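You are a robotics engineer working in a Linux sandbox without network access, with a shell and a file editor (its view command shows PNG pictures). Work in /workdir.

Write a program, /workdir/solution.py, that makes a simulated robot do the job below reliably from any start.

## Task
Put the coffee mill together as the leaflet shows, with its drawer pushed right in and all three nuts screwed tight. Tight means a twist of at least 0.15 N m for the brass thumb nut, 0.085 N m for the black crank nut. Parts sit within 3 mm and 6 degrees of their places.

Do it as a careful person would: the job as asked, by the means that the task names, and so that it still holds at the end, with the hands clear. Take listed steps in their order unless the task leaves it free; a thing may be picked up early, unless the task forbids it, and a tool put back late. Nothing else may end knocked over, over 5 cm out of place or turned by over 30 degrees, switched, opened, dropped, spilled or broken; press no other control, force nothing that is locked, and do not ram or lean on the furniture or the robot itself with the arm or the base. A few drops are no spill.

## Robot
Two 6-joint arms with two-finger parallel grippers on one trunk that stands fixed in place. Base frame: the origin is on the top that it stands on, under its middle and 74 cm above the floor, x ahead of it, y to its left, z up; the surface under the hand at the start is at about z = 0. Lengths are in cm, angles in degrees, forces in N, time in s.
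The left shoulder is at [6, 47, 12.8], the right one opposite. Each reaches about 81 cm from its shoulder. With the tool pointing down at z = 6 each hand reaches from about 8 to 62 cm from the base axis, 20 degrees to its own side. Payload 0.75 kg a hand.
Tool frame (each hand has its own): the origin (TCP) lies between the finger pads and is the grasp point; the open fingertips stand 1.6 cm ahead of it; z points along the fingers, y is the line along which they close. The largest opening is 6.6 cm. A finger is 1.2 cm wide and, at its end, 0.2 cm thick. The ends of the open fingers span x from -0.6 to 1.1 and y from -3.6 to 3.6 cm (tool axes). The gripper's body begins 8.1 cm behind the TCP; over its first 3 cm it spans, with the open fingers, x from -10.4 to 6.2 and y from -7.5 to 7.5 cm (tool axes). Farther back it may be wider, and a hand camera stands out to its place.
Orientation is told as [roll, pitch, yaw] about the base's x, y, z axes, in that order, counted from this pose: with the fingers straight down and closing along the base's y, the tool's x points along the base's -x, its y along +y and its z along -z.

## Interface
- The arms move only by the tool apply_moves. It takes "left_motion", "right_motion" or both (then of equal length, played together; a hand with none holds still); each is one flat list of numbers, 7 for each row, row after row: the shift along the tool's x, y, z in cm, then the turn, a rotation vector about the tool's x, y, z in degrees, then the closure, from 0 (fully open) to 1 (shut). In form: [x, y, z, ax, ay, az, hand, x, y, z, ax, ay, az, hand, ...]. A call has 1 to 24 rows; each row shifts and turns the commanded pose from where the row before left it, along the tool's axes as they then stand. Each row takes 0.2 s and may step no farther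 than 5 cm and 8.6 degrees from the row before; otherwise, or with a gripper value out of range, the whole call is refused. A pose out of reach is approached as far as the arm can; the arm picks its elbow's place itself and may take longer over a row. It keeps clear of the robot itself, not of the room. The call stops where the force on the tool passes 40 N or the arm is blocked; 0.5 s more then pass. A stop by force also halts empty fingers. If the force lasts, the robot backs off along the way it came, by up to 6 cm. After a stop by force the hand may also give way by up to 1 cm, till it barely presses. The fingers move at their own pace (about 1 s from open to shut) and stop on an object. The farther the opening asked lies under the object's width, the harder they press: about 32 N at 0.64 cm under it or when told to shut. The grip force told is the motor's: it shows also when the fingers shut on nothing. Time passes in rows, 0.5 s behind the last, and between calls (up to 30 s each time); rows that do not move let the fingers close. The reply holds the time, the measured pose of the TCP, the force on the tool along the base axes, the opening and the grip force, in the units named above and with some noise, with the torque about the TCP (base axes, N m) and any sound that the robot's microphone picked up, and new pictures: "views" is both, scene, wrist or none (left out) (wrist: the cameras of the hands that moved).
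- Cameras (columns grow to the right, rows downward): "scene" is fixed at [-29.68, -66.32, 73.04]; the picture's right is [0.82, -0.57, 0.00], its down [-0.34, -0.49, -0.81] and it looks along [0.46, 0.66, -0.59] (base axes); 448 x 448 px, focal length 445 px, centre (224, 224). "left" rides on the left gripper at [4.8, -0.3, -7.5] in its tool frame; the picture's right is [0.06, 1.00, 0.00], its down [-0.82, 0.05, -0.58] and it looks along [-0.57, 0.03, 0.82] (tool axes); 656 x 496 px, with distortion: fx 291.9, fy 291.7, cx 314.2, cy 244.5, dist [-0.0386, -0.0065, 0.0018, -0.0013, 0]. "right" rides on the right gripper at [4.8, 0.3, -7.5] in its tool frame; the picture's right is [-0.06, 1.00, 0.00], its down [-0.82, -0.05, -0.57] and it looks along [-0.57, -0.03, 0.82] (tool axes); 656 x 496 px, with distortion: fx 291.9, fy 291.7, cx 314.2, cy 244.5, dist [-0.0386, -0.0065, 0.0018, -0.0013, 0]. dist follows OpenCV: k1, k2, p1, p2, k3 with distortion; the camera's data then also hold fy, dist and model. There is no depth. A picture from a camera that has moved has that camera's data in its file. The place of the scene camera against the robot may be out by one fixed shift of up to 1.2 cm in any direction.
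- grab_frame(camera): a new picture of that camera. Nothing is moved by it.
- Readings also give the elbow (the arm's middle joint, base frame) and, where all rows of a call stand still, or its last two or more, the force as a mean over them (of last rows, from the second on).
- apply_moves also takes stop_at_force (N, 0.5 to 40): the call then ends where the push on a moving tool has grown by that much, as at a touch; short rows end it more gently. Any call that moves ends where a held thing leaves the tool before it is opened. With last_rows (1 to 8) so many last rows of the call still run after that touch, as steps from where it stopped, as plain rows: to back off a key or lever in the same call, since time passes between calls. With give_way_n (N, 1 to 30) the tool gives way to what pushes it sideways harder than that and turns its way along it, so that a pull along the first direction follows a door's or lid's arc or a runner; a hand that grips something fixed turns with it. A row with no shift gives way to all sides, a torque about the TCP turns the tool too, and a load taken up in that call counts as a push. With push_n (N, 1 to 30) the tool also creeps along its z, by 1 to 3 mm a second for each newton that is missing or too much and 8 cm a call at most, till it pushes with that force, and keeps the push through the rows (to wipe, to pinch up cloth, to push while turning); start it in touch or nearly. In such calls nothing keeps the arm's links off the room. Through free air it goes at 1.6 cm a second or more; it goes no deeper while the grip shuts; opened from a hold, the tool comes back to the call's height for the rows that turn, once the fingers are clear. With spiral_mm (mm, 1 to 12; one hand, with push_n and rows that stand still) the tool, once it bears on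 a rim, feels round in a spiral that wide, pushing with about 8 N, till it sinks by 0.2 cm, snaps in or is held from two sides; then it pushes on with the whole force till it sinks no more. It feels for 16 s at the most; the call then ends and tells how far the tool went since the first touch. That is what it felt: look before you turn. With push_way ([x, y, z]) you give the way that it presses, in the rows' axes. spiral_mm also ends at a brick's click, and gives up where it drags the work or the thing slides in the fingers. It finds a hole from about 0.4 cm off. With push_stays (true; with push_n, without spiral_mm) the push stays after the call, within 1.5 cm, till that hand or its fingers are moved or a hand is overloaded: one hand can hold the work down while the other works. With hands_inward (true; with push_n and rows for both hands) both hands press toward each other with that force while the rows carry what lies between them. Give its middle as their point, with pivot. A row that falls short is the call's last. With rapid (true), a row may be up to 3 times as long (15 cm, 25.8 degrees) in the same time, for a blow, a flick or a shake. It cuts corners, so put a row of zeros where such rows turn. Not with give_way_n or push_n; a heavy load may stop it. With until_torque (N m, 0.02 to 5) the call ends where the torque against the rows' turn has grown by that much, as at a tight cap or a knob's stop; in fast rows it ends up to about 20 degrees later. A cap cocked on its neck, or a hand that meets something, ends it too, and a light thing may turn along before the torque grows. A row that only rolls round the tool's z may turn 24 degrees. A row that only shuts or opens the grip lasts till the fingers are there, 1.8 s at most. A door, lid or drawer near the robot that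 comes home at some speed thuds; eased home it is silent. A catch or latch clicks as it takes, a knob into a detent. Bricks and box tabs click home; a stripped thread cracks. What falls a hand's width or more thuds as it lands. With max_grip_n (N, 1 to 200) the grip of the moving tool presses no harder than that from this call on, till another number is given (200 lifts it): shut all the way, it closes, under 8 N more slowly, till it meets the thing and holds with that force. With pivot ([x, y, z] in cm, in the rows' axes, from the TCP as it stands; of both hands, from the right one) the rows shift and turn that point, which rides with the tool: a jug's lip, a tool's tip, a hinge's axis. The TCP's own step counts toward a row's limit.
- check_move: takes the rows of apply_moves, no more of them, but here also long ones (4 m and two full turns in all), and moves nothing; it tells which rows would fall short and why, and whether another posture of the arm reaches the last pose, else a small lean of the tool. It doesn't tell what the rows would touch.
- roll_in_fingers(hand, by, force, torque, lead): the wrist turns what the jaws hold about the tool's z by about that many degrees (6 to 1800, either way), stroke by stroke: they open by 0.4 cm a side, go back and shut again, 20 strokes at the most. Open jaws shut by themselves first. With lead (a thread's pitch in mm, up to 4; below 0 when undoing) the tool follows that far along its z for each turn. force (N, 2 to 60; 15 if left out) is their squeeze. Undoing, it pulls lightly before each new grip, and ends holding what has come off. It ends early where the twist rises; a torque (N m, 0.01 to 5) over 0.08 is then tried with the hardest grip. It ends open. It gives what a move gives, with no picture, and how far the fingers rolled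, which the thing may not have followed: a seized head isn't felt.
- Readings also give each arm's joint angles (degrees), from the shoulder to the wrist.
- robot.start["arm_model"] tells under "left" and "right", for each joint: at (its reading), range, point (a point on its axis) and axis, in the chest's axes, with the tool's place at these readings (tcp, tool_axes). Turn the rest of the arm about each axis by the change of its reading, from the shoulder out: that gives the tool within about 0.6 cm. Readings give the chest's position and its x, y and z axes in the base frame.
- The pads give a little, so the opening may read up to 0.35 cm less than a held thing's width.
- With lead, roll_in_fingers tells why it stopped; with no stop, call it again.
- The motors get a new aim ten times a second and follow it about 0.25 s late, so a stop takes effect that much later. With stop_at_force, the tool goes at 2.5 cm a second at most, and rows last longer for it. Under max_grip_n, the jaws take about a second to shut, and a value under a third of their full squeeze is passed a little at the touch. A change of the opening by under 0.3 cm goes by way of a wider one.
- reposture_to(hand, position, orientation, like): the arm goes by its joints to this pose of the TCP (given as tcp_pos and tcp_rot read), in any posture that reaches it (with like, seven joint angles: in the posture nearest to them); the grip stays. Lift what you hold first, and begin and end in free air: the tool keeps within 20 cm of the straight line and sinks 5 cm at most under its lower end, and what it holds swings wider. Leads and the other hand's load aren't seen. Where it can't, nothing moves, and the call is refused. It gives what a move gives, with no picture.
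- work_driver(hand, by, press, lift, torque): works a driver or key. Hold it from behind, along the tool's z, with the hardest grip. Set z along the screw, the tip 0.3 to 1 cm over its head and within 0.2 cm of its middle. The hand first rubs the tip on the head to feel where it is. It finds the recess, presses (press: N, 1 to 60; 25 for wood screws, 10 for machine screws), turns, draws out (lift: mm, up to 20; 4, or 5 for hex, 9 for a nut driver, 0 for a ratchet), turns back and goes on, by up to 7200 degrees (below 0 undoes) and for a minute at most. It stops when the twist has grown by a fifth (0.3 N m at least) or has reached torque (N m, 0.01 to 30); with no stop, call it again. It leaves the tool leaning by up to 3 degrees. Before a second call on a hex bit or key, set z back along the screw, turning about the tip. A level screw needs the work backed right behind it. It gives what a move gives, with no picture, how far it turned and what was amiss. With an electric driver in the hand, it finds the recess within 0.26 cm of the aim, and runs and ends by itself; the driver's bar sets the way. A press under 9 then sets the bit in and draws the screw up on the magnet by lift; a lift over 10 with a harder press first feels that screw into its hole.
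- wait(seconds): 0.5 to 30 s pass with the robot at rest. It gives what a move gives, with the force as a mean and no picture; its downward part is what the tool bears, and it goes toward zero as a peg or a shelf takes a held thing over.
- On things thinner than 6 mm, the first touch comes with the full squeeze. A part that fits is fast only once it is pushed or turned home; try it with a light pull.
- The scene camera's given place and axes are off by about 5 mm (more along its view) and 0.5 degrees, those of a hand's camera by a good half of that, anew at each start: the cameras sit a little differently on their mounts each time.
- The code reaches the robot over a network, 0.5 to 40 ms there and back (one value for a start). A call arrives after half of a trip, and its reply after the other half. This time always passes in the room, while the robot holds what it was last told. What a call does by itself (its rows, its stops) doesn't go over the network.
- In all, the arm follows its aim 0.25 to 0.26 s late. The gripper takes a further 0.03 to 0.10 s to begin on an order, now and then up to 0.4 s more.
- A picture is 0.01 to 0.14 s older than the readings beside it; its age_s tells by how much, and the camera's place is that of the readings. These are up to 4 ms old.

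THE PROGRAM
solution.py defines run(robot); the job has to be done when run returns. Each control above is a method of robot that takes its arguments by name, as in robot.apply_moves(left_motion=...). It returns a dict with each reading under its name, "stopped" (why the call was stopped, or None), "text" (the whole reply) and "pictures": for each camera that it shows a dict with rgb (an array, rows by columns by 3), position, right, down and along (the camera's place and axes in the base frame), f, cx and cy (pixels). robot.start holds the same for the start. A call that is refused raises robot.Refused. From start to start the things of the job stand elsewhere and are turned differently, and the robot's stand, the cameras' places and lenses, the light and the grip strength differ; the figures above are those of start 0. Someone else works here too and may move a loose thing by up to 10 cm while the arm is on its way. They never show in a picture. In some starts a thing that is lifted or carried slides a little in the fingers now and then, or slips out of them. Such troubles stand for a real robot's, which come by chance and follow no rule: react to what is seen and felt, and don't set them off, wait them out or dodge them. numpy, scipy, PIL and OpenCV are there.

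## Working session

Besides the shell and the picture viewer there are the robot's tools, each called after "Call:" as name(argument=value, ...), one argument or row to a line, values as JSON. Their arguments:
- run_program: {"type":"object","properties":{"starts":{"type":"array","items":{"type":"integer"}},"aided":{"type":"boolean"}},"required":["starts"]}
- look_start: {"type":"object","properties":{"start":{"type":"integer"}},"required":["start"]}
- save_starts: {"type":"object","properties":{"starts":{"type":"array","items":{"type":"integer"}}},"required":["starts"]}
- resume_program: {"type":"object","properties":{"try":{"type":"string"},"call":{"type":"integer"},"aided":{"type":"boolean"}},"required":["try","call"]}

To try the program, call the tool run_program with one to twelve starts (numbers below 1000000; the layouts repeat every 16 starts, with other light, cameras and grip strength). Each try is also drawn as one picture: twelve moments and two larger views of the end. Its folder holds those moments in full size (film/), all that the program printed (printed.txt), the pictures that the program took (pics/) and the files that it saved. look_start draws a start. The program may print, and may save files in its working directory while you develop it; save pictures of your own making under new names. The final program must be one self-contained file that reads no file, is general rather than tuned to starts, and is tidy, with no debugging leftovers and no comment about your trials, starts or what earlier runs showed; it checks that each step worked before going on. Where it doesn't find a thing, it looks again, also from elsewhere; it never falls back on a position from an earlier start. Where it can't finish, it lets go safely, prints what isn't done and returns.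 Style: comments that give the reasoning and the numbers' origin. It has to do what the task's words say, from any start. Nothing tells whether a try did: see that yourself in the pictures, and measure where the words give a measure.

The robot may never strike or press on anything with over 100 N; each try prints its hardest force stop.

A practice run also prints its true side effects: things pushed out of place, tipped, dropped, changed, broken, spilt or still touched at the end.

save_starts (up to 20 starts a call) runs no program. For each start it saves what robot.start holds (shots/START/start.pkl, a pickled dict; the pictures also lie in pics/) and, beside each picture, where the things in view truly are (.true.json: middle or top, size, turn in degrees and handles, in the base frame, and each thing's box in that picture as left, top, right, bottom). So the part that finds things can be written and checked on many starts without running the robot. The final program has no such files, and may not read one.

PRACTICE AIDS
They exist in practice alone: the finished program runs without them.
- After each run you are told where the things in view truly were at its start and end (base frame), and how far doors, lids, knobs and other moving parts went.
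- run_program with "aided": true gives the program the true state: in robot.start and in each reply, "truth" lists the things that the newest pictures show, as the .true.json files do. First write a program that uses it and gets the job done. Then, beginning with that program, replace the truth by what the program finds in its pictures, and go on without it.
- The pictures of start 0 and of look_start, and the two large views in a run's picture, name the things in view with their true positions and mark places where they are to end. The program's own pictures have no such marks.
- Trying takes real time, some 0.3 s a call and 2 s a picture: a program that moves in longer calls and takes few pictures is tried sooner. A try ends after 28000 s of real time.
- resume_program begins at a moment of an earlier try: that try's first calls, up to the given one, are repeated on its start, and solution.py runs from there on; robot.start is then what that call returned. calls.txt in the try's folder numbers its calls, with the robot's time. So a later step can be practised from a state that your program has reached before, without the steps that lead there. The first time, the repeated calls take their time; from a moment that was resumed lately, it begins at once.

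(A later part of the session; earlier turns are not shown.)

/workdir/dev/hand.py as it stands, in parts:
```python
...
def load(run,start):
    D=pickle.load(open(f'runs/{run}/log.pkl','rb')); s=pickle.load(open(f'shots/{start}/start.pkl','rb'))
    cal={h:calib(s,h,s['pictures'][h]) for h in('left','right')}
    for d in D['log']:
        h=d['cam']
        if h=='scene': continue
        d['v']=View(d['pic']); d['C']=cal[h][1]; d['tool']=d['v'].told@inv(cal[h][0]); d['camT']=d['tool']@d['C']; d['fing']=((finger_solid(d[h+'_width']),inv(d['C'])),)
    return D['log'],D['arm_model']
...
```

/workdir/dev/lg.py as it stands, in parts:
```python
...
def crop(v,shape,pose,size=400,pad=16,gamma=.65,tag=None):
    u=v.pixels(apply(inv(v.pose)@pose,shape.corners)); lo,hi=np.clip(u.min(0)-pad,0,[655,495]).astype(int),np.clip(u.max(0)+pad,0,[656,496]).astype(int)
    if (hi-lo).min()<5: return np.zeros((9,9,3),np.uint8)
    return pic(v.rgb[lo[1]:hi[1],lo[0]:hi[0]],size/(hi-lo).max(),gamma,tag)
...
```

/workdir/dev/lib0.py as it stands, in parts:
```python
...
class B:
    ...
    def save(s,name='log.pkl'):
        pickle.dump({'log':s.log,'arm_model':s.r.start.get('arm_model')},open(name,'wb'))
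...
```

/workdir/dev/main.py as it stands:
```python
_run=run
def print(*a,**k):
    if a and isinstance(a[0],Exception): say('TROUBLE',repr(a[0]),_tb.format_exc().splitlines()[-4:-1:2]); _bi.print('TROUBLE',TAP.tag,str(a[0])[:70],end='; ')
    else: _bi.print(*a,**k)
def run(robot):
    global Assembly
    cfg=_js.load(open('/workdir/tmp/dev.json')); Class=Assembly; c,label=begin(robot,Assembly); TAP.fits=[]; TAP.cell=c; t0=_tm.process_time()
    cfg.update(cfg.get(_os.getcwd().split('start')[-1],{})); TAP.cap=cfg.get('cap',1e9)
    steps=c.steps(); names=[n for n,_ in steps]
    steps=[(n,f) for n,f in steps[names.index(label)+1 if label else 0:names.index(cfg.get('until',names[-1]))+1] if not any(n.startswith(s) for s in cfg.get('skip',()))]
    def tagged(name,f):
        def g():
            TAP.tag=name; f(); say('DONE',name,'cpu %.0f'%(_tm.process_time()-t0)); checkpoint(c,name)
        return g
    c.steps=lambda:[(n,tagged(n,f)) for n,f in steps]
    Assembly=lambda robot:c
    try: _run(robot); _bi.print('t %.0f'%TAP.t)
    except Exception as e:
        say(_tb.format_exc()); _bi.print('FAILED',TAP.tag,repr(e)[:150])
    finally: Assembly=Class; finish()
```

```bash
cd /workdir; cat src/d_parts.py; for s in 203 208 209; do echo; echo $s; ls runs/040_start$s/pics/*.png | xargs -n1 basename | sed 's/.png//; s/_left/L/; s/_right/R/; s/_scene/S/' | sort -n | tr '\n' ' '; done; ls dev
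```

```text
# ----------------------------------------------------------------------------------------- the parts
# Sizes were measured in close pictures.  Each part's origin is the middle of its underside.

TOP = 10.0  # the case's top face; its front faces its own -x
STUDS = ((-5.6, 5.6), (5.6, -5.6))
FRONT, FLOOR = -6.42, 1.0  # the case's front face and the floor of the drawer's opening

CASE = Shape(
    capped(square(7.5, 0.4, 0), square(7.5, 0.4, 0.93), square(-FRONT, 0, FLOOR),
           square(-FRONT, 0, 8.7), square(7.1, 0.4, 8.7), square(7.1, 0.4, TOP),
           *turned([(2.5, TOP), (2.5, 8.6), (1.7, 8.6), (1.7, 7.4), (0.45, 7.4), (0.45, 6.4)])),
    box(FRONT - 0.002, -6, -2.9, 2.9, FLOOR, 5.5),  # only the rim of the opening
    box(FRONT - 0.03, -6, -3.12, 3.12, 6.65, 8),  # the name plate
    *(capped(*turned([(0.24, TOP), (0.24, 11.7)], stud, 12)) for stud in STUDS), pitch=0.2)

DRAWER = Shape(  # origin: behind the front plate
    capped(rect(0, 10.5, -2.8, 2.8, 0), rect(0, 10.5, -2.8, 2.8, 4.25),
           rect(0.4, 10.1, -2.4, 2.4, 4.25), rect(0.4, 10.1, -2.4, 2.4, 0.4)),
    box(-0.5, 0, -3.3, 3.3, 0, 4.7),
    along_x(capped(*turned([(0.45, 0.5), (0.45, 1.3), (0.9, 1.55), (0.9, 2.35), (0.75, 2.5)], (2.35, 0), 24))), pitch=0.15)

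SPINDLE = Shape(
    capped(*turned([(0.4, 0), (0.4, 1.1), (1.54, 1.1), (1.33, 2.3), (0.83, 3.7), (0.52, 3.7), (0.52, 8.9)]),
           hexagon(0.91, 8.9), hexagon(0.91, 10.7), *turned([(0.3, 10.9), (0.3, 11.75), (0.2, 11.85)])))
BLOCK = Shape(capped(square(3.2, 0.5, 0), square(3.2, 0.5, 1.8)), pitch=0.15)

BURR = Shape(ring(*turned([(1.88, 0), (2.27, 0), (2.4, 0.13), (2.4, 2.05), (2.25, 2.2), (1.88, 2.2)])))

EAR_RIM = np.where((loop(1, 0, n=24)[:, :1] < -0.01) & [True, False, False], 3, loop(1.09, 0, (7.92, 0), 24))
EAR = [ring(loop(0.38, 0, (7.92, 0), 24), EAR_RIM, EAR_RIM + [0, 0, 0.42], loop(0.38, 0.42, (7.92, 0), 24)),
       box(-0.58, 0.58, 1.05, 3.9, 3.5, 3.998)]
HOPPER = Shape(  # the ears lie along x, the bridge along y
    ring(*turned([(2.48, 0), (3.35, 0), (3.35, 0.48), (2.88, 0.48), (3.2, 1.3), (3.7, 2.2), (4.02, 3.1), (4.2, 4),
                  (3.89, 4), (3.4, 2.2), (2.48, 0.4)])),
    ring(*turned([(0.86, 2.8), (1.3, 2.8), (1.3, 4), (0.86, 4)])),
    *EAR, *(loft * [-1, -1, 1] for loft in EAR), pitch=0.12)

THUMB_NUT = Shape(capped(*turned([(0.4, 1), (0.4, 0), (0.8, 0), (0.8, 1.3), (1.03, 1.5), (1.03, 2.4), (0.89, 2.65)])))
BUSH = Shape(ring(*turned([(0.56, 0), (0.75, 0), (0.75, 0.8), (1.1, 0.8), (1.1, 1.89), (0.99, 2), (0.56, 2)])))
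COVER = Shape(ring(*turned([(1.14, 0), (4.3, 0), (4.3, 0.23), (1.7, 0.32), (1.7, 1.11), (1.61, 1.2), (1.14, 1.2)], n=48)))
COLLAR = Shape(ring(hexagon(0.98, 0), notched(1.94, 0.24, 0), notched(1.94, 0.24, 0.9), hexagon(0.98, 0.9)))
CRANK = Shape(  # the knob lies toward +x
    ring(hexagon(0.98, 0), loop(1.1, 0), loop(1.1, 0.93), hexagon(0.98, 0.93)),
    box(0.9, 6.8, -0.43, 0.43, 0, 0.45), box(-3.7, -0.9, -0.43, 0.43, 0, 0.45),
    capped(*turned([(1.27, 0), (1.27, 1.1), (1.05, 1.3)], (-3.8, 0))),
    capped(*turned([(0.52, 0.45), (0.6, 1), (0.94, 1.9), (0.96, 2.4), (0.65, 3.08)], (6.24, 0), 24)))
CRANK_NUT = Shape(capped(*turned([(1.06, 0), (1.09, 1.27), (0.91, 1.65), (0.6, 1.9), (0.1, 2)])))

# The leaflet stands on an easel, facing its own -x; the robot's mast stands at the base's origin.
LEAFLET = Shape(capped(rect(0, 19.3, -21, 21, 0), rect(13, 14, -21, 21, 26.5)), pitch=0.5)
ROUND_LEAFLET = Shape(capped(rect(-0.8, 20, -21.8, 21.8, 0), rect(12.5, 14.5, -21.8, 21.8, 27)), pitch=9)  # with a margin
MAST = Shape(capped(*(loop(1, z) * [deep, wide, 1] + [x, 0, 0] for z, deep, wide, x in (  # as check_move shows it
    (0, 4.8, 5.2, 0), (4.35, 4.8, 5.2, 0), (4.65, 3, 3.2, 0), (10.5, 3, 3.4, -0.95), (14, 2.1, 2.1, -1.9),
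    (50, 1.8, 1.8, -13)))), pitch=9)
ARM_FOOT = Shape(capped(*turned([(10.6, 0), (10.6, 1.2), (6, 1.2), (6, 8), (5, 8), (5, 16)], n=18)), pitch=9)
KEEP_OUT = Shape(capped(*turned([(9.6, 0), (9.6, 15)])), pitch=9)  # what the robot keeps clear round each foot
MAST_CLOUD = cKDTree(MAST.cloud)
WALL = Shape(box(51.5, 51.6, -25, 55, 0, 45), pitch=9)  # the table, 60 cm deep, stands against it


# How a part is held: its width there, the place of the fingertips in the part's axes, the hand's yaws
# against it, how far toward the camera the part lies on the pads (0.35: their middle; 0: the roll axis),
# and the shifts of that place along the part's x that will do for merely setting it aside.
Grip = namedtuple("Grip", "width point yaws ahead shifts", defaults=(range(-180, 180, 15), 0.35, (0,)))


class Thing:
    """Something on the table.  It is sought by its colour, in a map of the table at the height `level`.

    period is the least turn after which it looks the same; 0 for round things.
    tilts are those in which a slender part can rest after a fall: level on its side, aslant, and on its head.
    """

    def __init__(self, name, shape, colour=None, level=0.0, period=0, grip=None, tilts=()):
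        self.name, self.colour = name, colour
        self.rests = [(shape, level, period, grip, np.eye(4))]
        for tilt in tilts:  # the pads' middle goes where it does on the upright part, but 1 cm or more from its foot
            axes = frame(turn=(0, tilt, 0)) @ frame((0, 0, -max(grip.point[2] + 0.5, 1)))
            axes = raised(axes, -apply(axes, shape.corners)[:, 2].min())
            low_grip = Grip(grip.width, (0, 0, 0.2), (0, 180) if tilt < 180 else grip.yaws)
            self.rests.append((Shape(*(apply(axes, loft) for loft in shape.lofts)), 1, 360 * (tilt < 180), low_grip, axes))
        self.lie(0)
        self.pose = None  # on the table; None while unknown, held or mounted
        self.last_seen, self.astray = np.array([15.0, 0.0]), False
        self.put_at = []  # where it has been set aside before

    def lie(self, toppled):
        """From now on, describes the thing in one of its rests.  A quarter turn would bring it to the next rest."""
        self.toppled, self.next_rest = toppled, int(toppled == len(self.rests) - 1)
        self.shape, self.level, self.period, self.grip, self.axes = self.rests[toppled]

    def righted(self, grasp):
        """A toppled thing's pose in tool axes, restated for the next rest, with the hand above it."""
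        back = inv(self.rests[self.next_rest][-1])
        return min((grasp @ self.axes @ flat(0, 0, spin) @ back for spin in range(0, 360, 3)), key=lambda pose: pose[2, 2])

    def turns_with(self, hold):
        """Whether a hold leaves the hand above a toppled thing, within 60 degrees, once that is righted."""
        return self.righted(inv(hold))[2, 2] < -0.5

    def lose(self, near):
        """The thing is not where it should be.  It is somewhere near a pose, and may have toppled."""
        self.last_seen, self.pose, self.astray = near[:2, 3], None, True

    def hold(self, yaw, lean=0):
        """The tool's pose in the part's axes.

        The hand leans about the middle of the pads' contact, 0.5 cm behind the fingertips: at a pad's
        edge a round part squirts out.  Leaning dips a corner of the tips, which must clear the table.
        """
        x, y, z = self.grip.point
        z = max(z, min(z, 0.5) + 0.45 * abs(np.sin(np.radians(lean))))
        return hand_pose((x, y, z + 0.5), yaw, lean) @ frame((-0.35 if lean else -self.grip.ahead, 0, 0.5 - FINGERTIP))

    def aim(self, hold, tool):
        """The tool's pose for a hold, as near to its present heading as the thing's pattern allows."""
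        step = {0: 1, 60: 30}.get(self.period, self.period)
        return self.pose @ flat(0, 0, step * np.round(yaw_of(inv(self.pose) @ tool @ inv(hold)) / step)) @ hold

    def alike(self, pose):
        """The poses in which it looks the same as in this one."""
        return [pose @ flat(0, 0, yaw) for yaw in range(0, 360, self.period or 15)]



203
000L 000R 000S 008L 011L 015L 018L 022L 025L 028L 032L 035L 043R 047R 050R 054R 058R 061R 064R 068R 071R 078L 089L 092L 094L 096L 099L 109R 115R 118R 122R 126R 129R 138R 143R 151R 155R 175L 186L 188L 190L 192L 194L 196L 200L 208L 214L 222L 228L 230L 242L 252L 259L 283L 289L 299L 301L 304L 306L 308L 310L 313L 318L 323L 331L 343L 346L 351L 355L 363L 367L 373L 381L 385L 391L 396L 403L 407L 425R 428R 431R 435R 438R 441R 444R 447R 452L 455L 458L 462L 465L 468L 473R 476R 479R 482R 485R 489R 494L 497L 500L 503L 506L 509L 517R 520R 550L 554L 557L 560L 563L 566L 569L 572L 575L 580R 584R 587R 590R 593R 596R 601L 604L 607L 610L 613L 617L 622R 625R 628R 631R 634R 637R 645L 648L 651L 654L 657L 660L 663L 666L 671R 674R 677R 681R 684R 687R 692L 695L 698L 701L 704L 707L 712R 716R 719R 722R 725R 728R 735L 738L 741L 744L 747L 750L 754L 757L 762R 765R 768R 771R 774R 777R 782L 785L 788L 791L 795L 798L 803R 806R 809R 812R 815R 818R 825L 828L 831L 835L 838L 841L 844L 847L 852R 855R 858R 861R 864R 867R 872L 875L 878L 882L 885L 888L 893R 896R 899R 902R 905R 908R 
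208
000L 000R 000S 006L 009L 013L 016L 020L 023L 026L 030L 033L 042R 045R 049R 052R 056R 059R 062R 066R 069R 081L 095L 097L 099L 101L 104L 106L 109L 115L 120L 127L 130L 133L 147L 158L 165L 191L 197L 208L 210L 213L 218L 223L 231L 235L 240L 245L 254L 261L 271L 275L 281L 285L 292L 297L 312L 318L 327L 336L 340L 346L 350L 358L 364L 378L 385L 390L 399R 403R 411R 419R 422R 429R 440R 452L 503L 512R 516R 524R 532R 544R 549R 599R 605R 610R 618R 622R 631R 636R 643R 647R 655R 659R 665R 678R 683R 693R 697R 704R 707R 714R 718R 726R 733R 739R 744R 752R 757R 765R 776R 783R 789R 793R 802R 807R 816R 832L 847L 867R 872R 876R 879R 883R 886R 889R 892R 899L 902L 905L 908L 911L 914L 917L 920L 926R 929R 932R 935R 938R 941R 946L 949L 952L 955L 958L 961L 966R 969R 972R 975R 978R 981R 989L 992L 995L 998L 1001L 1004L 1007L 1010L 1015R 1018R 1021R 1024R 1027R 1030R 1035L 1039L 1042L 1045L 1048L 1051L 1056R 1059R 1062R 1065R 1068R 1071R 1078L 1081L 1084L 1087L 1090L 1093L 1096L 1099L 1105R 1108R 1111R 1114R 1117R 1120R 1125L 1128L 1131L 1134L 1137L 1140L 1145R 1148R 1151R 1154R 1157R 1160R 1168L 1171L 1174L 1177L 1180L 1183L 1186L 1189L 1194R 1197R 1200R 1203R 1206R 1209R 1214L 1217L 1220L 1223L 1226L 1229L 1235R 1238R 1241R 1244R 1247R 1250R 
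209
000L 000R 000S 008L 011L 015L 018L 022L 025L 028L 032L 035L 043R 047R 050R 054R 058R 061R 064R 068R 071R 083L 095L 097L 099L 101L 104L 106L 109L 118L 123L 131L 137L 149L 153L 159L 164L 167L 171L 177L 185L 188L 201L 206L 215L 222L 224L 236L 243L 251L 276L 282L 292L 295L 297L 299L 301L 303L 306L 311L 316L 323L 328L 334L 340L 344L 350L 354L 362L 366L 379L 383L 392L 396L 411L 418L 422L 429L 433L 440L 445L 447L 459L 468L 472L 480R 484R 492R 499R 508R 518R 530L 538L 590L 597R 601R 609R 614R 621R 627R 675R 680R 685R 692R 696R 704R 713R 717R 727R 731R 738R 741R 750R 758R 762R 769R 773R 780R 784R 795R 802R 808R 814R 821R 826R 834R 836R 844R 853R 862L 867L 875R 878R 881R 889L 892L 895L 898L 901L 904L 907L 910L 913L 918R 921R 924R 927R 930R 933R 939L 942L 945L 948L 951L 954L 959R 962R 965R 968R 971R 974R 981L 984L 988L 991L 994L 997L 1000L 1003L 1008R 1011R 1014R 1017R 1020R 1023R 1028L 1031L 1034L 1037L 1040L 1043L 1049R 1052R 1055R 1058R 1061R 1064R 1071L 1074L 1077L 1080L 1083L 1086L 1089L 1092L 1097R 1100R 1104R 1107R 1110R 1113R 1118L 1121L 1124L 1127L 1130L 1133L 1138R 1141R 1144R 1147R 1150R 1153R 1160L 1164L 1167L 1170L 1173L 1176L 1179L 1182L 1187R 1190R 1193R 1196R 1199R 1202R 1207L 1210L 1213L 1216L 1219L 1222L 1227R 1231R 1234R 1237R 1240R 1243R 1250L 1253L 1256L 1259L 1262L 1265L 1268L 1271L 1276R 1279R 1282R 1285R 1288R 1291R 1296L 1300L 1303L 1306L 1309L 1312L 1317R 1320R 1323R 1326R 1329R 1332R calls.py
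chk.py
ck.py
dbg.py
dims.py
e1.py
e10.py
e2.py
e3.py
e4.py
e5.py
e6.py
e7.py
e8.py
e9.py
e_probe.py
e_probe2.py
ed.py
fake.py
final.sh
geo.py
hand.py
harness.py
ins.py
kin.py
lg.py
lib0.py
main.py
mc.py
mk.sh
mksv.py
mont.py
par.sh
pp.py
prof.py
sheet.py
show.py
slips.py
smoke.py
t1.py
t10.py
t11.py
t12.py
t13.py
t14.py
t15.py
t16.py
t17.py
t18.py
t19.py
t2.py
t20.py
t21.py
t22.py
t23.py
t24.py
t25.py
t26.py
t27.py
t28.py
t29.py
t3.py
t30.py
t31.py
t32.py
t33.py
t34.py
t35.py
t36.py
t37.py
t38.py
t39.py
t4.py
t40.py
t41.py
t42.py
t43.py
t44.py
t45.py
t46.py
t47.py
t48.py
t49.py
t5.py
t50.py
t51.py
t52.py
t53.py
t54.py
t55.py
t56.py
t57.py
t58.py
t59.py
t6.py
t60.py
t61.py
t62.py
t63.py
t7.py
t8.py
t9.py
tr.sh
tw.py
txt.py
x1.py
```

```bash
cd /workdir; cat > dev/m2.py <<'E'
import sys,glob
from PIL import Image,ImageDraw
run,out,cols=sys.argv[1],sys.argv[2],int(sys.argv[3])
ims=[]
for n in sys.argv[4:]:
    f=glob.glob(f'runs/{run}/pics/{int(n):03d}_*.png')[0]
    im=Image.open(f).convert('RGB').resize((492,372)); ImageDraw.Draw(im).text((4,4),f.split('/')[-1],fill=(255,0,0)); ims.append(im)
rows=-(-len(ims)//cols)
S=Image.new('RGB',(492*cols,372*rows))
for k,im in enumerate(ims): S.paste(im,(492*(k%cols),372*(k//cols)))
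S.save(out)
E
python dev/m2.py 040_start203 tmp/a203.png 3 363 367 373 381 385 391 396 403 407
python dev/m2.py 040_start208 tmp/a208.png 3 776 783 789 793 802 807 816 832 847
python dev/m2.py 040_start209 tmp/a209.png 3 808 814 821 826 834 836 844 853 875
sed -n 330,365p runs/040_start203/calls.txt | tr '\n' ';'; tail -1 runs/040_start203/calls.txt
```

```text
330 344.1 s check_move;331 349.5 s apply_moves;332 349.5 s grab_frame;333 350.5 s apply_moves;334 351.4 s apply_moves;335 352.4 s apply_moves;336 353.3 s apply_moves;337 354.3 s apply_moves;338 354.3 s grab_frame;339 355.3 s apply_moves;340 356.2 s apply_moves;341 357.2 s apply_moves;342 358.1 s apply_moves;343 359.1 s apply_moves;344 361.2 s apply_moves;345 361.2 s grab_frame;346 363.2 s apply_moves;347 364.8 s apply_moves;348 367.0 s apply_moves;349 367.0 s grab_frame;350 367.5 s check_move;351 367.6 s check_move;352 367.6 s check_move;353 367.7 s check_move;354 372.6 s apply_moves;355 372.6 s grab_frame;356 373.7 s apply_moves;357 374.6 s apply_moves;358 375.6 s apply_moves;359 375.6 s grab_frame;360 376.6 s apply_moves;361 377.6 s apply_moves;362 378.5 s apply_moves;363 379.5 s apply_moves;364 380.9 s apply_moves;365 382.3 s apply_moves;860 867.7 s apply_moves
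```

View /workdir/tmp/a203.png

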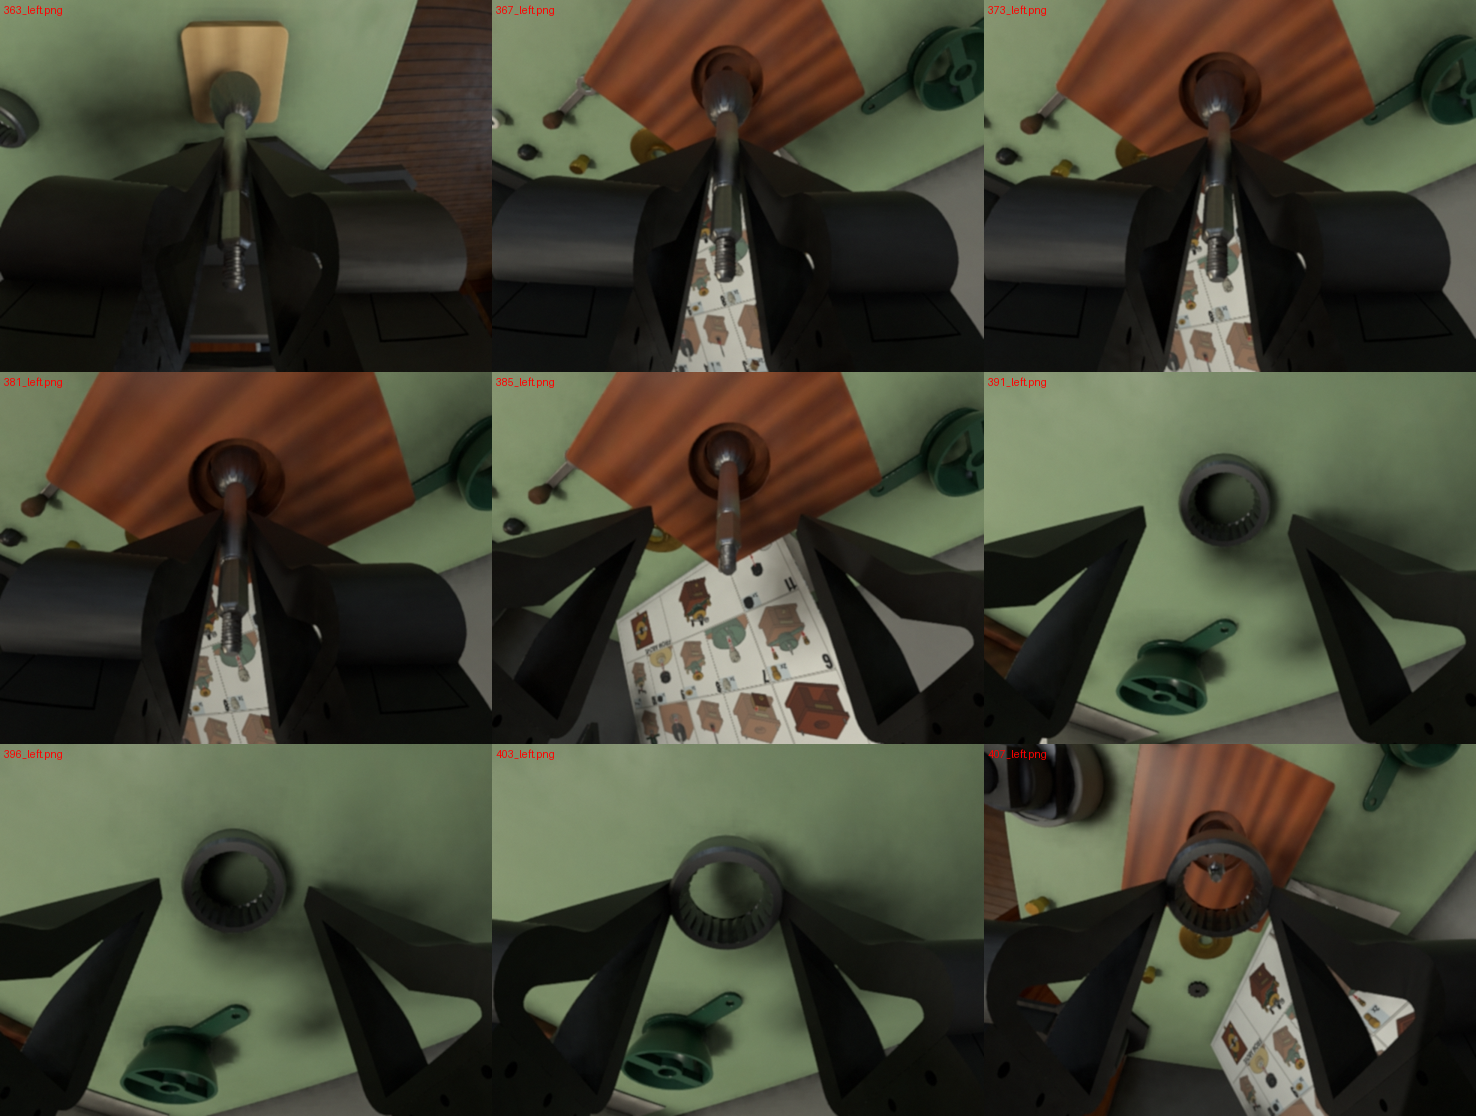

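View /workdir/tmp/a208.png

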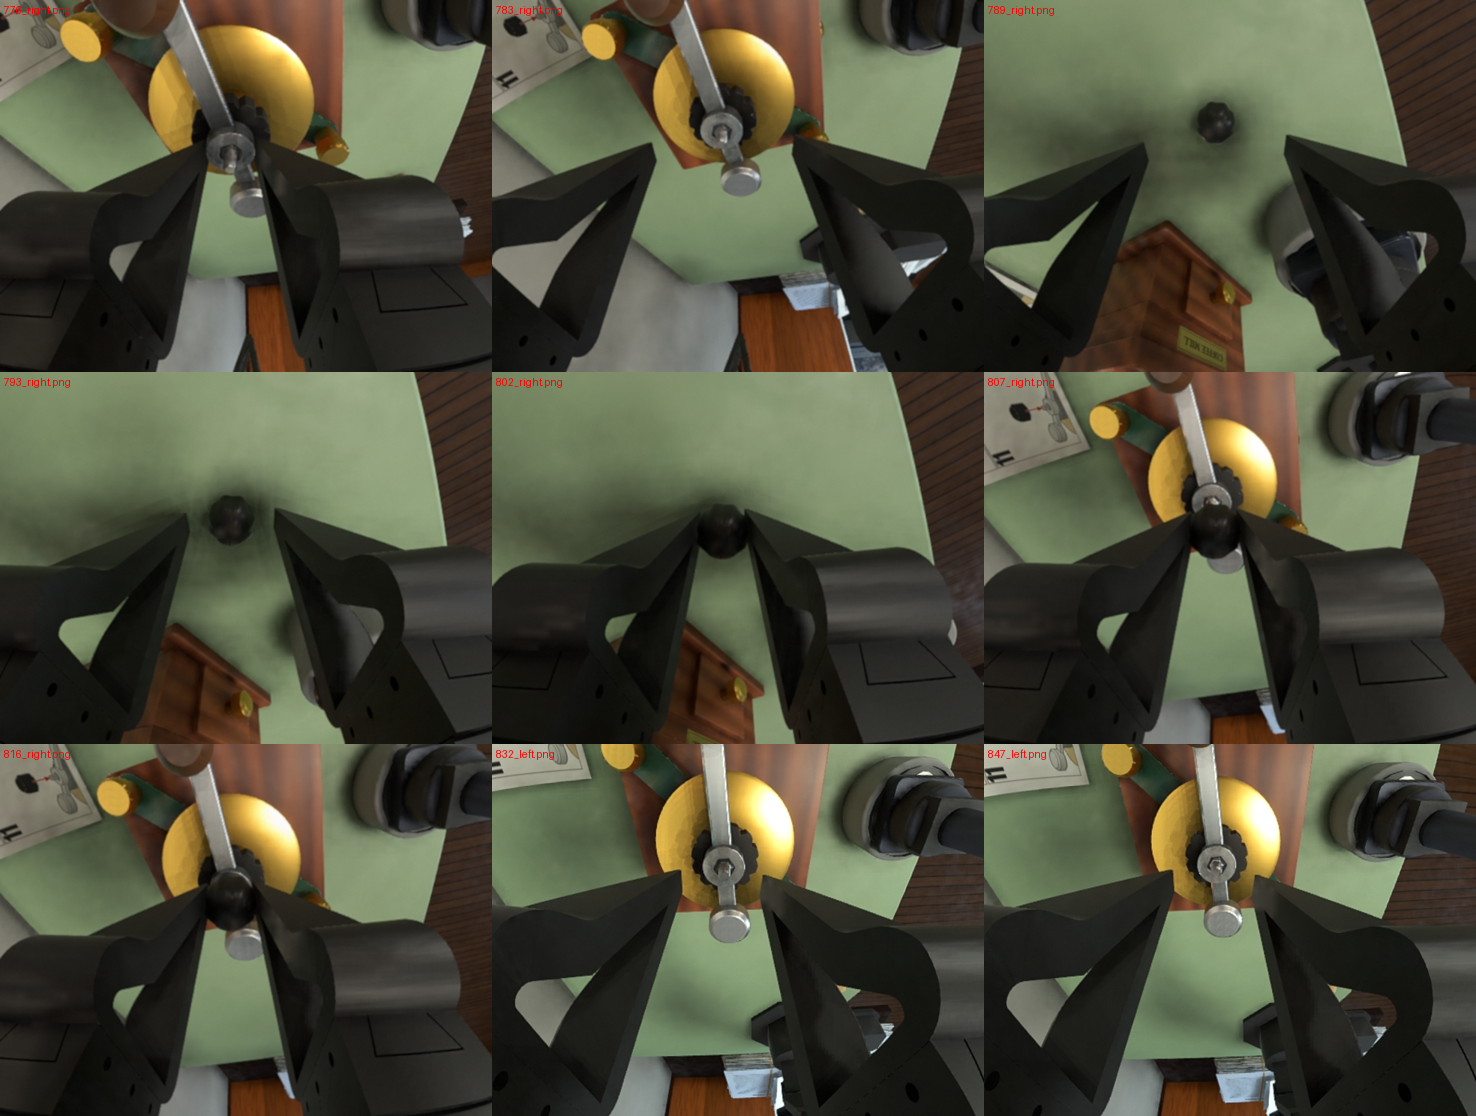

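View /workdir/tmp/a209.png

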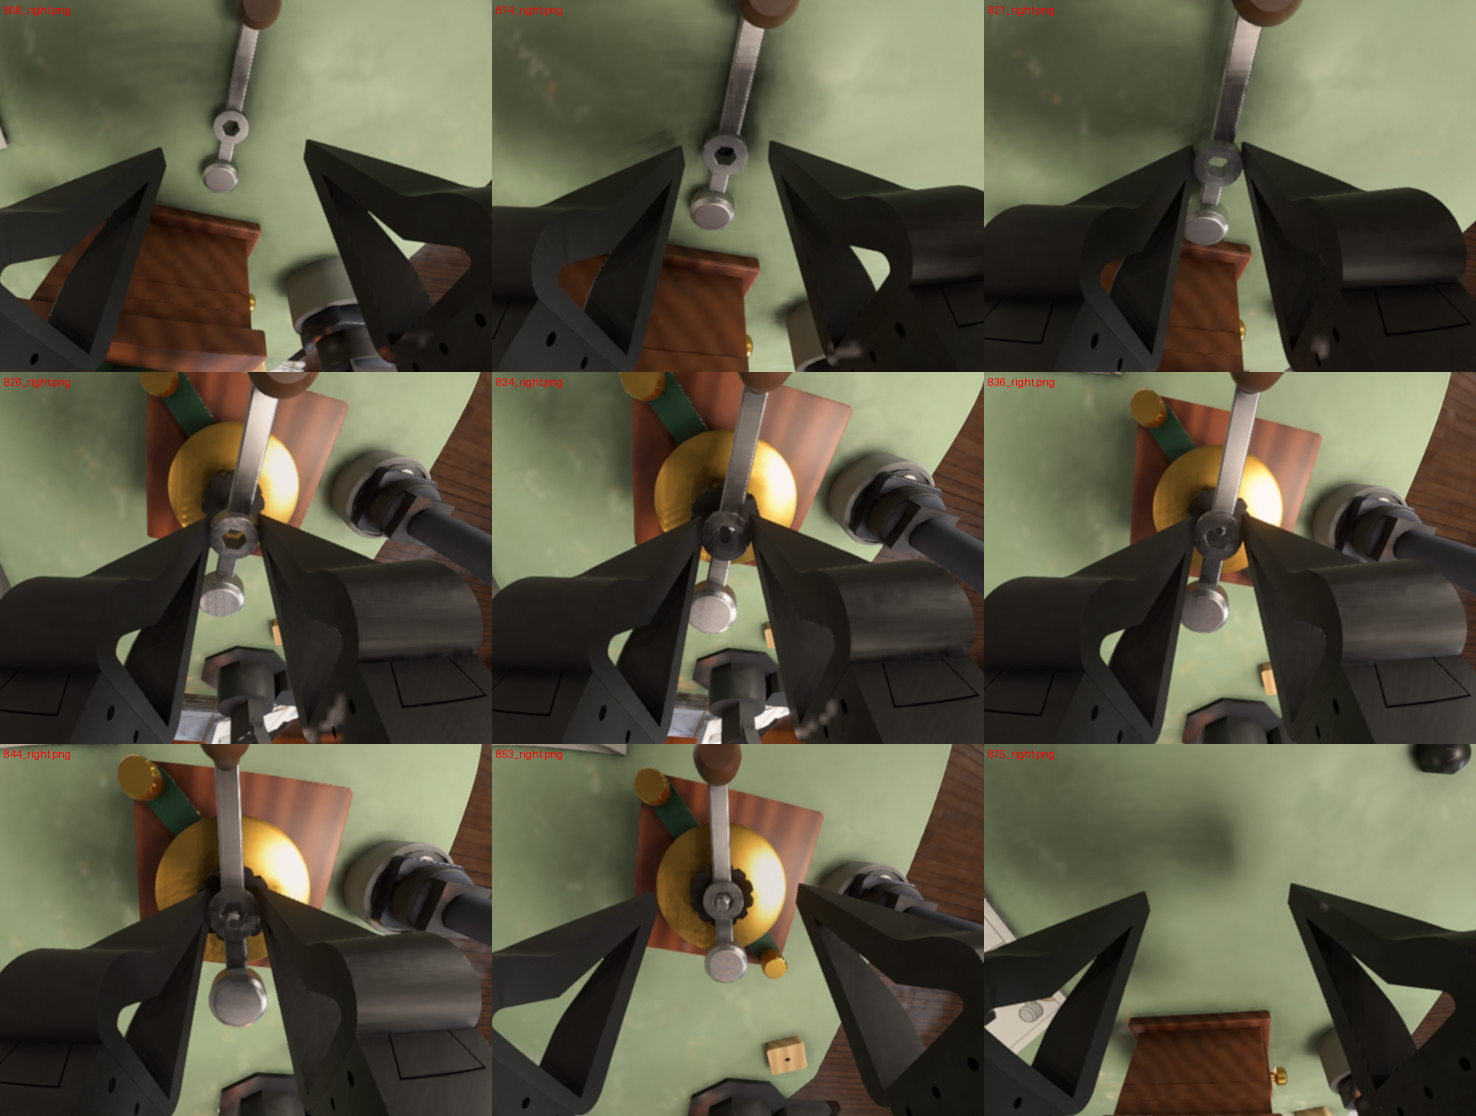

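```bash
cd /workdir; cat dev/harness.py; cat dev/mk.sh dev/final.sh; ls runs/03[3-9]*/ -d; ls runs/033_start*/ | head -30
```

```text
# ---- development harness (never part of the final program)
import pickle as _pk, json as _js, os as _os, time as _tm, builtins as _bi, traceback as _tb
np.set_printoptions(precision=2,suppress=True,linewidth=220)
class Tap:
    def __init__(s,robot,start,n=0):
        s.robot,s.start,s.n,s.Refused=robot,start,n,robot.Refused; s.calls=[]; s.cap=1e9; s.views=[]; s.tag=''; s.truth={}; s.t=0; s.note(robot.start)
    def note(s,o):
        s.last=o; s.t=o.get('t',s.t)
        for t in o.get('truth') or []: s.truth[t['name']]=t
    def __getattr__(s,name):
        f=getattr(s.robot,name)
        def call(**k):
            if s.t>getattr(s,'cap',1e9) or s.n>2600: raise RuntimeError('time cap')
            o=f(**k); s.n+=1; s.note(o); s.calls.append((s.n,name,s.tag,k,{a:b for a,b in o.items() if a not in('pictures',)}))
            if o.get('stopped'): say('STOP',o['stopped'][:150])
            return o
        return call
TAP=None
def say(*a):
    with open('trace.txt','a') as f: _bi.print('[%d %.0f]'%(TAP.n,TAP.t),*[('%.3f'%x if isinstance(x,float) else x) for x in a],file=f)
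_look=Arm.look
def _rec(a):
    v=_look(a); p=dict(TAP.last['pictures'][a.name]); p['rgb']=(cv2.imencode('.png',p['rgb']) if TAP.tag=='survey' else cv2.imencode('.jpg',p['rgb'],[cv2.IMWRITE_JPEG_QUALITY,98,cv2.IMWRITE_JPEG_SAMPLING_FACTOR,cv2.IMWRITE_JPEG_SAMPLING_FACTOR_444]))[1]; v.n=TAP.n
    TAP.views.append(dict(n=TAP.n,name=a.name,pic=p,tag=TAP.tag,joints=v.joints,width=a.width,truth=TAP.last.get('truth'),errors=a.errors,mount=a.mount,pose=v.pose,held=a.held and a.held.name,grasp=a.grasp)); return v
Arm.look=_rec
def _plain(v,things):
    if isinstance(v,Thing): return ('@thing',things.index(v))
    if isinstance(v,dict): return ('@dict',[(_plain(k,things),_plain(x,things)) for k,x in v.items()])
    if isinstance(v,list): return ('@list',[_plain(x,things) for x in v])
    if v is None or isinstance(v,(int,float,str,np.ndarray,np.generic,tuple)): return v
    raise TypeError
def _unplain(v,things):
    if isinstance(v,tuple) and v and isinstance(v[0],str):
        if v[0]=='@thing': return things[v[1]]
        if v[0]=='@dict': return {_unplain(k,things):_unplain(x,things) for k,x in v[1]}
        if v[0]=='@list': return [_unplain(x,things) for x in v[1]]
    return v
def _objects(c): things=[c.case,c.leaflet,*c.loose]; return things,[c,*c.arms,*things]
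def checkpoint(c,label):
    things,objs=_objects(c); state=[]
    for o in objs:
        d={}
        for k,v in vars(o).items():
            if k in('reply','level','period','colour','robot','arms') or (o in things and k not in('pose','home')): continue
            try: d[k]=_plain(v,things)
            except (TypeError,ValueError): pass
        state.append(d)
    _pk.dump(dict(start=TAP.start,state=state,n=TAP.n,label=label),open('ck_%d.pkl'%TAP.n,'wb')); say('CHECKPOINT',label)
def begin(robot,Class):
    """returns the cell, and the checkpoint's label if this is a resumed try"""
    global TAP
    ck=None
    if robot.start.get('t',0)>0 or 'arm_model' not in robot.start: ck=_pk.load(open(open('/workdir/tmp/resume.txt').read().strip(),'rb'))
    TAP=Tap(robot,ck['start'] if ck else robot.start,ck['n'] if ck else 0); c=Class(TAP)
    if ck:
        things,objs=_objects(c)
        for o,d in zip(objs,ck['state']): vars(o).update({k:_unplain(v,things) for k,v in d.items()})
        if 'left_tcp_pos' in robot.start:
            for a in c.arms: a.read(robot.start)
    return c,ck and ck['label']
def finish():
    b=_pk.dumps(dict(log=TAP.views,calls=TAP.calls,start=TAP.start,fits=getattr(TAP,'fits',[])))
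    open('log.pkl','wb').write(b)
_fit=Fit.__init__
def _fit2(s,outlines,x,sigma,blurs):
    _fit(s,outlines,x,sigma,blurs)
    if TAP and getattr(outlines[0].view,'n',0) and TAP.tag!='survey':
        TAP.fits.append([(o.view.n,NAMES.get(id(o.shape),'?'),s.score,(o.at+o.across*o.shift(s.x)[:,None]).astype(np.float16),o.hits(s.x),s.x) for o in outlines])
Fit.__init__=_fit2
NAMES={id(v):k for k,v in list(globals().items()) if isinstance(v,Shape)}
def _show(r):
    if isinstance(r,Fit): return 'fit %.2f/%d%s %s'%(r.score,r.count,' w%.2f'%r.worth if hasattr(r,'worth') else '',r.x[:6])
    if isinstance(r,np.ndarray) and r.shape==(4,4): return '(%.2f %.2f %.2f y%.1f t%.1f)'%(*r[:3,3],yaw_of(r if r[2,2]>0 else r@frame(turn=FINGERS_DOWN)),min(tilt_of(r),180-tilt_of(r)))
    if isinstance(r,(Arm,Thing)): return r.name
    if isinstance(r,(tuple,list)): return ' '.join(_show(x) for x in r[:6])
    if isinstance(r,float): return '%.2f'%r
    return '' if isinstance(r,(View,cKDTree)) else str(r)[:60]
def watch(C,name,extra=None,args=True):
    if not hasattr(C,name): return
    f=getattr(C,name)
    def g(s,*a,**k):
        r=f(s,*a,**k); say(name,_show(a) if args else '','->',_show(r),*(extra(s,r,*a,**k) if extra else ())); return r
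    setattr(C,name,g)
def _true(name):
    t=[t for t in TAP.last.get('truth') or TAP.truth.values() if name.split()[-1] in t['name'] and name.split()[0] in t['name'] and (name!='hopper' or 'iron' in t['name']) and (name!='crank' or 'steel' in t['name']) and (name!='spindle' or 'steel' in t['name'])]
    if name=='thumb nut': t=sorted(t,key=lambda x:min(norm(np.array(x['centre'])-a.tool[:3,3]) for a in TAP.cell.arms))[:1]
    return ['TRUE %s y%d t%d z%s'%(x['centre'][:2],x['yaw'],x['tilt'],x['foot_top_z'][0]) for x in t]
watch(Search,'judge',lambda s,r,t,g:() if TAP.tag=='survey' else ()) if 0 else None
watch(Handling,'spot',lambda s,r,a,t:(_show(t.pose),'%.2f'%TAP.fits[-1][0][2] if TAP.fits else '',*_true(t.name)))
watch(Handling,'reach_for',args=False)
watch(Handling,'seek',lambda s,r,t:(_show(t.pose),*_true(t.name)))
watch(Handling,'check_load',lambda s,r,a,v:('w%.2f'%a.width,'grasp',a.grasp[:3,3],*_true(a.held.name)),args=False)
def _txt(r): return [l.replace('the commanded pose is now the measured one','') for l in r['text'].splitlines() if not l.startswith(('left','right','chest','t:'))]
watch(Arm,'glide',lambda a,r,g,*x,**k:(x[:2],gap(a.tool,g),'F',a.force.round(),*(_true(a.held.name) if a.held else ())),args=False)
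watch(Arm,'press',lambda a,r,*x,**k:(k,_show(a.tool),'F',a.force.round(),*(_true(a.held.name) if a.held else ()),_txt(a.reply)),args=False)
watch(Assembly,'sight',lambda s,r,a,**k:('%.2f'%TAP.fits[-1][0][2],*_true('case')),args=False)
watch(Assembly,'line_up',args=False)
watch(Assembly,'inspect',lambda s,r,v,c,p,*x:(p.name,_show(r.pose),*_true(p.name)),args=False)
watch(Assembly,'room_for_drawer',lambda s,r,a:(_show(s.case.pose),))
watch(Assembly,'move_case',lambda s,r,g:(_show(s.case.pose),*_true('case')))
watch(Assembly,'drawer_gap',lambda s,r,a:(*_true('drawer'),*_true('case')))
watch(Assembly,'put_down')
watch(Assembly,'check_seat')
watch(Assembly,'find_case',lambda s,r:(_show(s.case.pose),*_true('case')))
#!/bin/sh
# usage: mk.sh 'json config' [checkpoint] [experiment file]
cd /workdir; cat src/[a-z]_*.py dev/harness.py dev/main.py $3 > solution.py; echo "$1" > tmp/dev.json; [ -n "$2" ] && echo /workdir/runs/$2 > tmp/resume.txt; python -c "import runpy; runpy.run_path(\"solution.py\")" && echo built
#!/bin/sh
cd /workdir; cat src/[a-z]_*.py | grep -vE '^\s*say\(|self\._nut = ' > solution.py; echo >> solution.py
python - <<'P'
s=open('/workdir/solution.py').read().rstrip()+'\n'; open('/workdir/solution.py','w').write(s)
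assert 'say(' not in s and '_true' not in s and '._nut' not in s
import runpy; runpy.run_path('/workdir/solution.py'); print('final built',s.count('\n'),'lines; longest',max(map(len,s.splitlines())))
P
runs/033_start64/
runs/033_start65/
runs/033_start66/
runs/033_start67/
runs/033_start69/
runs/033_start70/
runs/033_start72/
runs/033_start74/
runs/033_start76/
runs/033_start78/
runs/034_start100/
runs/034_start101/
runs/034_start102/
runs/034_start103/
runs/034_start104/
runs/034_start105/
runs/034_start96/
runs/034_start97/
runs/034_start98/
runs/034_start99/
runs/035_start106/
runs/035_start107/
runs/035_start108/
runs/035_start109/
runs/035_start110/
runs/035_start111/
runs/035_start116/
runs/035_start119/
runs/035_start121/
runs/035_start123/
runs/035_start125/
runs/035_start127/
runs/036_start128/
runs/036_start129/
runs/036_start131/
runs/036_start134/
runs/036_start136/
runs/036_start140/
runs/037_start128/
runs/037_start129/
runs/037_start131/
runs/037_start133/
runs/037_start134/
runs/037_start136/
runs/037_start138/
runs/037_start140/
runs/038_start128/
runs/039_start131/
runs/039_start138/
runs/039_start144/
runs/039_start146/
runs/039_start149/
runs/039_start151/
runs/033_start64/:
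calls.txt
ck_143.pkl
ck_172.pkl
ck_199.pkl
ck_241.pkl
ck_285.pkl
ck_339.pkl
ck_447.pkl
ck_537.pkl
ck_573.pkl
ck_62.pkl
ck_625.pkl
ck_667.pkl
ck_708.pkl
ck_816.pkl
ck_820.pkl
film
film.png
log.pkl
pics
printed.txt
solution.py
trace.txt

runs/033_start65/:
calls.txt
ck_142.pkl
ck_168.pkl
ck_196.pkl
```

```bash
cd /workdir; cat > dev/t64.py <<'E'
import glob,json,os,numpy as np
from PIL import Image,ImageDraw
ims=[]
for s in (208,202,204,205,206,207,210,211):
    fs=sorted(glob.glob(f'runs/040_start{s}/pics/*.png'),key=lambda f:int(os.path.basename(f).split('_')[0]))
    if s==208: fs=[f for f in fs if int(os.path.basename(f).split('_')[0])<=847]
    r=[f for f in fs if 'right' in f][-3:]
    for f in r:
        j=json.load(open(f[:-4]+'.json'))
        print(s,os.path.basename(f),np.round(j['position'],2),np.round(j['along'],2))
        im=Image.open(f).convert('RGB').crop((220,110,400,290)).resize((270,270),Image.BICUBIC).point(lambda v:255*(v/255)**0.7); ImageDraw.Draw(im).text((4,4),f'{s} '+os.path.basename(f),fill=(255,0,0)); ims.append(im)
S=Image.new('RGB',(270*6,270*4))
for k,im in enumerate(ims): S.paste(im,(270*(k%6),270*(k//6)))
S.save('tmp/b208.png')
E
python dev/t64.py; sed -n 745,790p runs/040_start208/calls.txt | tr '\n' ';'
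```

```text
208 802_right.png [  0.05 -15.78  11.61] [ 0.32  0.47 -0.82]
208 807_right.png [17.22 -4.52 28.67] [ 0.14  0.55 -0.82]
208 816_right.png [17.15 -5.15 27.23] [ 0.16  0.58 -0.8 ]
202 968_right.png [  8.67 -33.1   12.51] [ 0.18  0.4  -0.9 ]
202 973_right.png [18.88 -0.93 29.17] [-0.15  0.33 -0.93]
202 982_right.png [18.91 -1.44 28.25] [-0.16  0.36 -0.92]
204 864_right.png [  4.71 -29.24  12.15] [ 0.02  0.61 -0.8 ]
204 868_right.png [16.6  -3.89 28.56] [ 0.16  0.56 -0.81]
204 877_right.png [16.51 -4.22 27.39] [ 0.17  0.58 -0.8 ]
205 917_right.png [18.17 -4.66 28.3 ] [ 0.14  0.51 -0.85]
205 926_right.png [18.13 -4.6  28.48] [ 0.14  0.51 -0.85]
205 934_right.png [18.17 -4.97 27.54] [ 0.15  0.53 -0.84]
206 754_right.png [  8.5  -30.03  12.11] [ 0.05  0.55 -0.84]
206 759_right.png [17.22 -4.09 28.12] [ 0.23  0.48 -0.85]
206 769_right.png [17.19 -4.68 27.06] [ 0.23  0.51 -0.83]
207 785_right.png [  6.53 -32.03  12.23] [ 0.01  0.58 -0.81]
207 789_right.png [17.1  -4.23 28.41] [ 0.12  0.54 -0.83]
207 799_right.png [16.98 -4.9  27.42] [ 0.14  0.59 -0.8 ]
210 829_right.png [ 10.64 -27.46  11.06] [-0.65 -0.36 -0.66]
210 833_right.png [16.79 -7.31 28.07] [ 0.19  0.67 -0.72]
210 840_right.png [16.75 -7.26 26.4 ] [ 0.19  0.68 -0.71]
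211 758_right.png [ 11.12 -26.68  11.19] [ 0.33 -0.63 -0.7 ]
211 763_right.png [16.33 -5.54 27.49] [ 0.2   0.7  -0.69]
211 771_right.png [16.12 -5.74 26.39] [ 0.2   0.71 -0.67]
745 846.5 s apply_moves;746 847.4 s apply_moves;747 848.3 s apply_moves;748 849.5 s apply_moves;749 850.8 s apply_moves;750 850.8 s grab_frame;751 851.0 s check_move;752 851.0 s check_move;753 851.1 s check_move;754 855.0 s apply_moves;755 855.0 s grab_frame;756 856.1 s apply_moves;757 857.1 s apply_moves;758 858.0 s apply_moves;759 858.9 s apply_moves;760 859.9 s apply_moves;761 860.8 s apply_moves;762 861.7 s apply_moves;763 864.0 s apply_moves;764 864.1 s grab_frame;765 865.7 s apply_moves;766 867.0 s apply_moves;767 867.0 s check_move;768 867.1 s check_move;769 870.8 s apply_moves;770 871.8 s apply_moves;771 872.7 s apply_moves;772 873.6 s apply_moves;773 874.5 s apply_moves;774 875.5 s apply_moves;775 880.1 s apply_moves;776 881.0 s apply_moves;777 881.1 s check_move;778 885.4 s apply_moves;779 887.7 s apply_moves;780 887.8 s grab_frame;781 888.8 s apply_moves;782 889.7 s apply_moves;783 890.6 s apply_moves;784 891.6 s apply_moves;785 892.5 s apply_moves;786 893.4 s apply_moves;787 894.3 s apply_moves;788 895.3 s apply_moves;789 896.2 s apply_moves;790 899.4 s apply_moves;
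```

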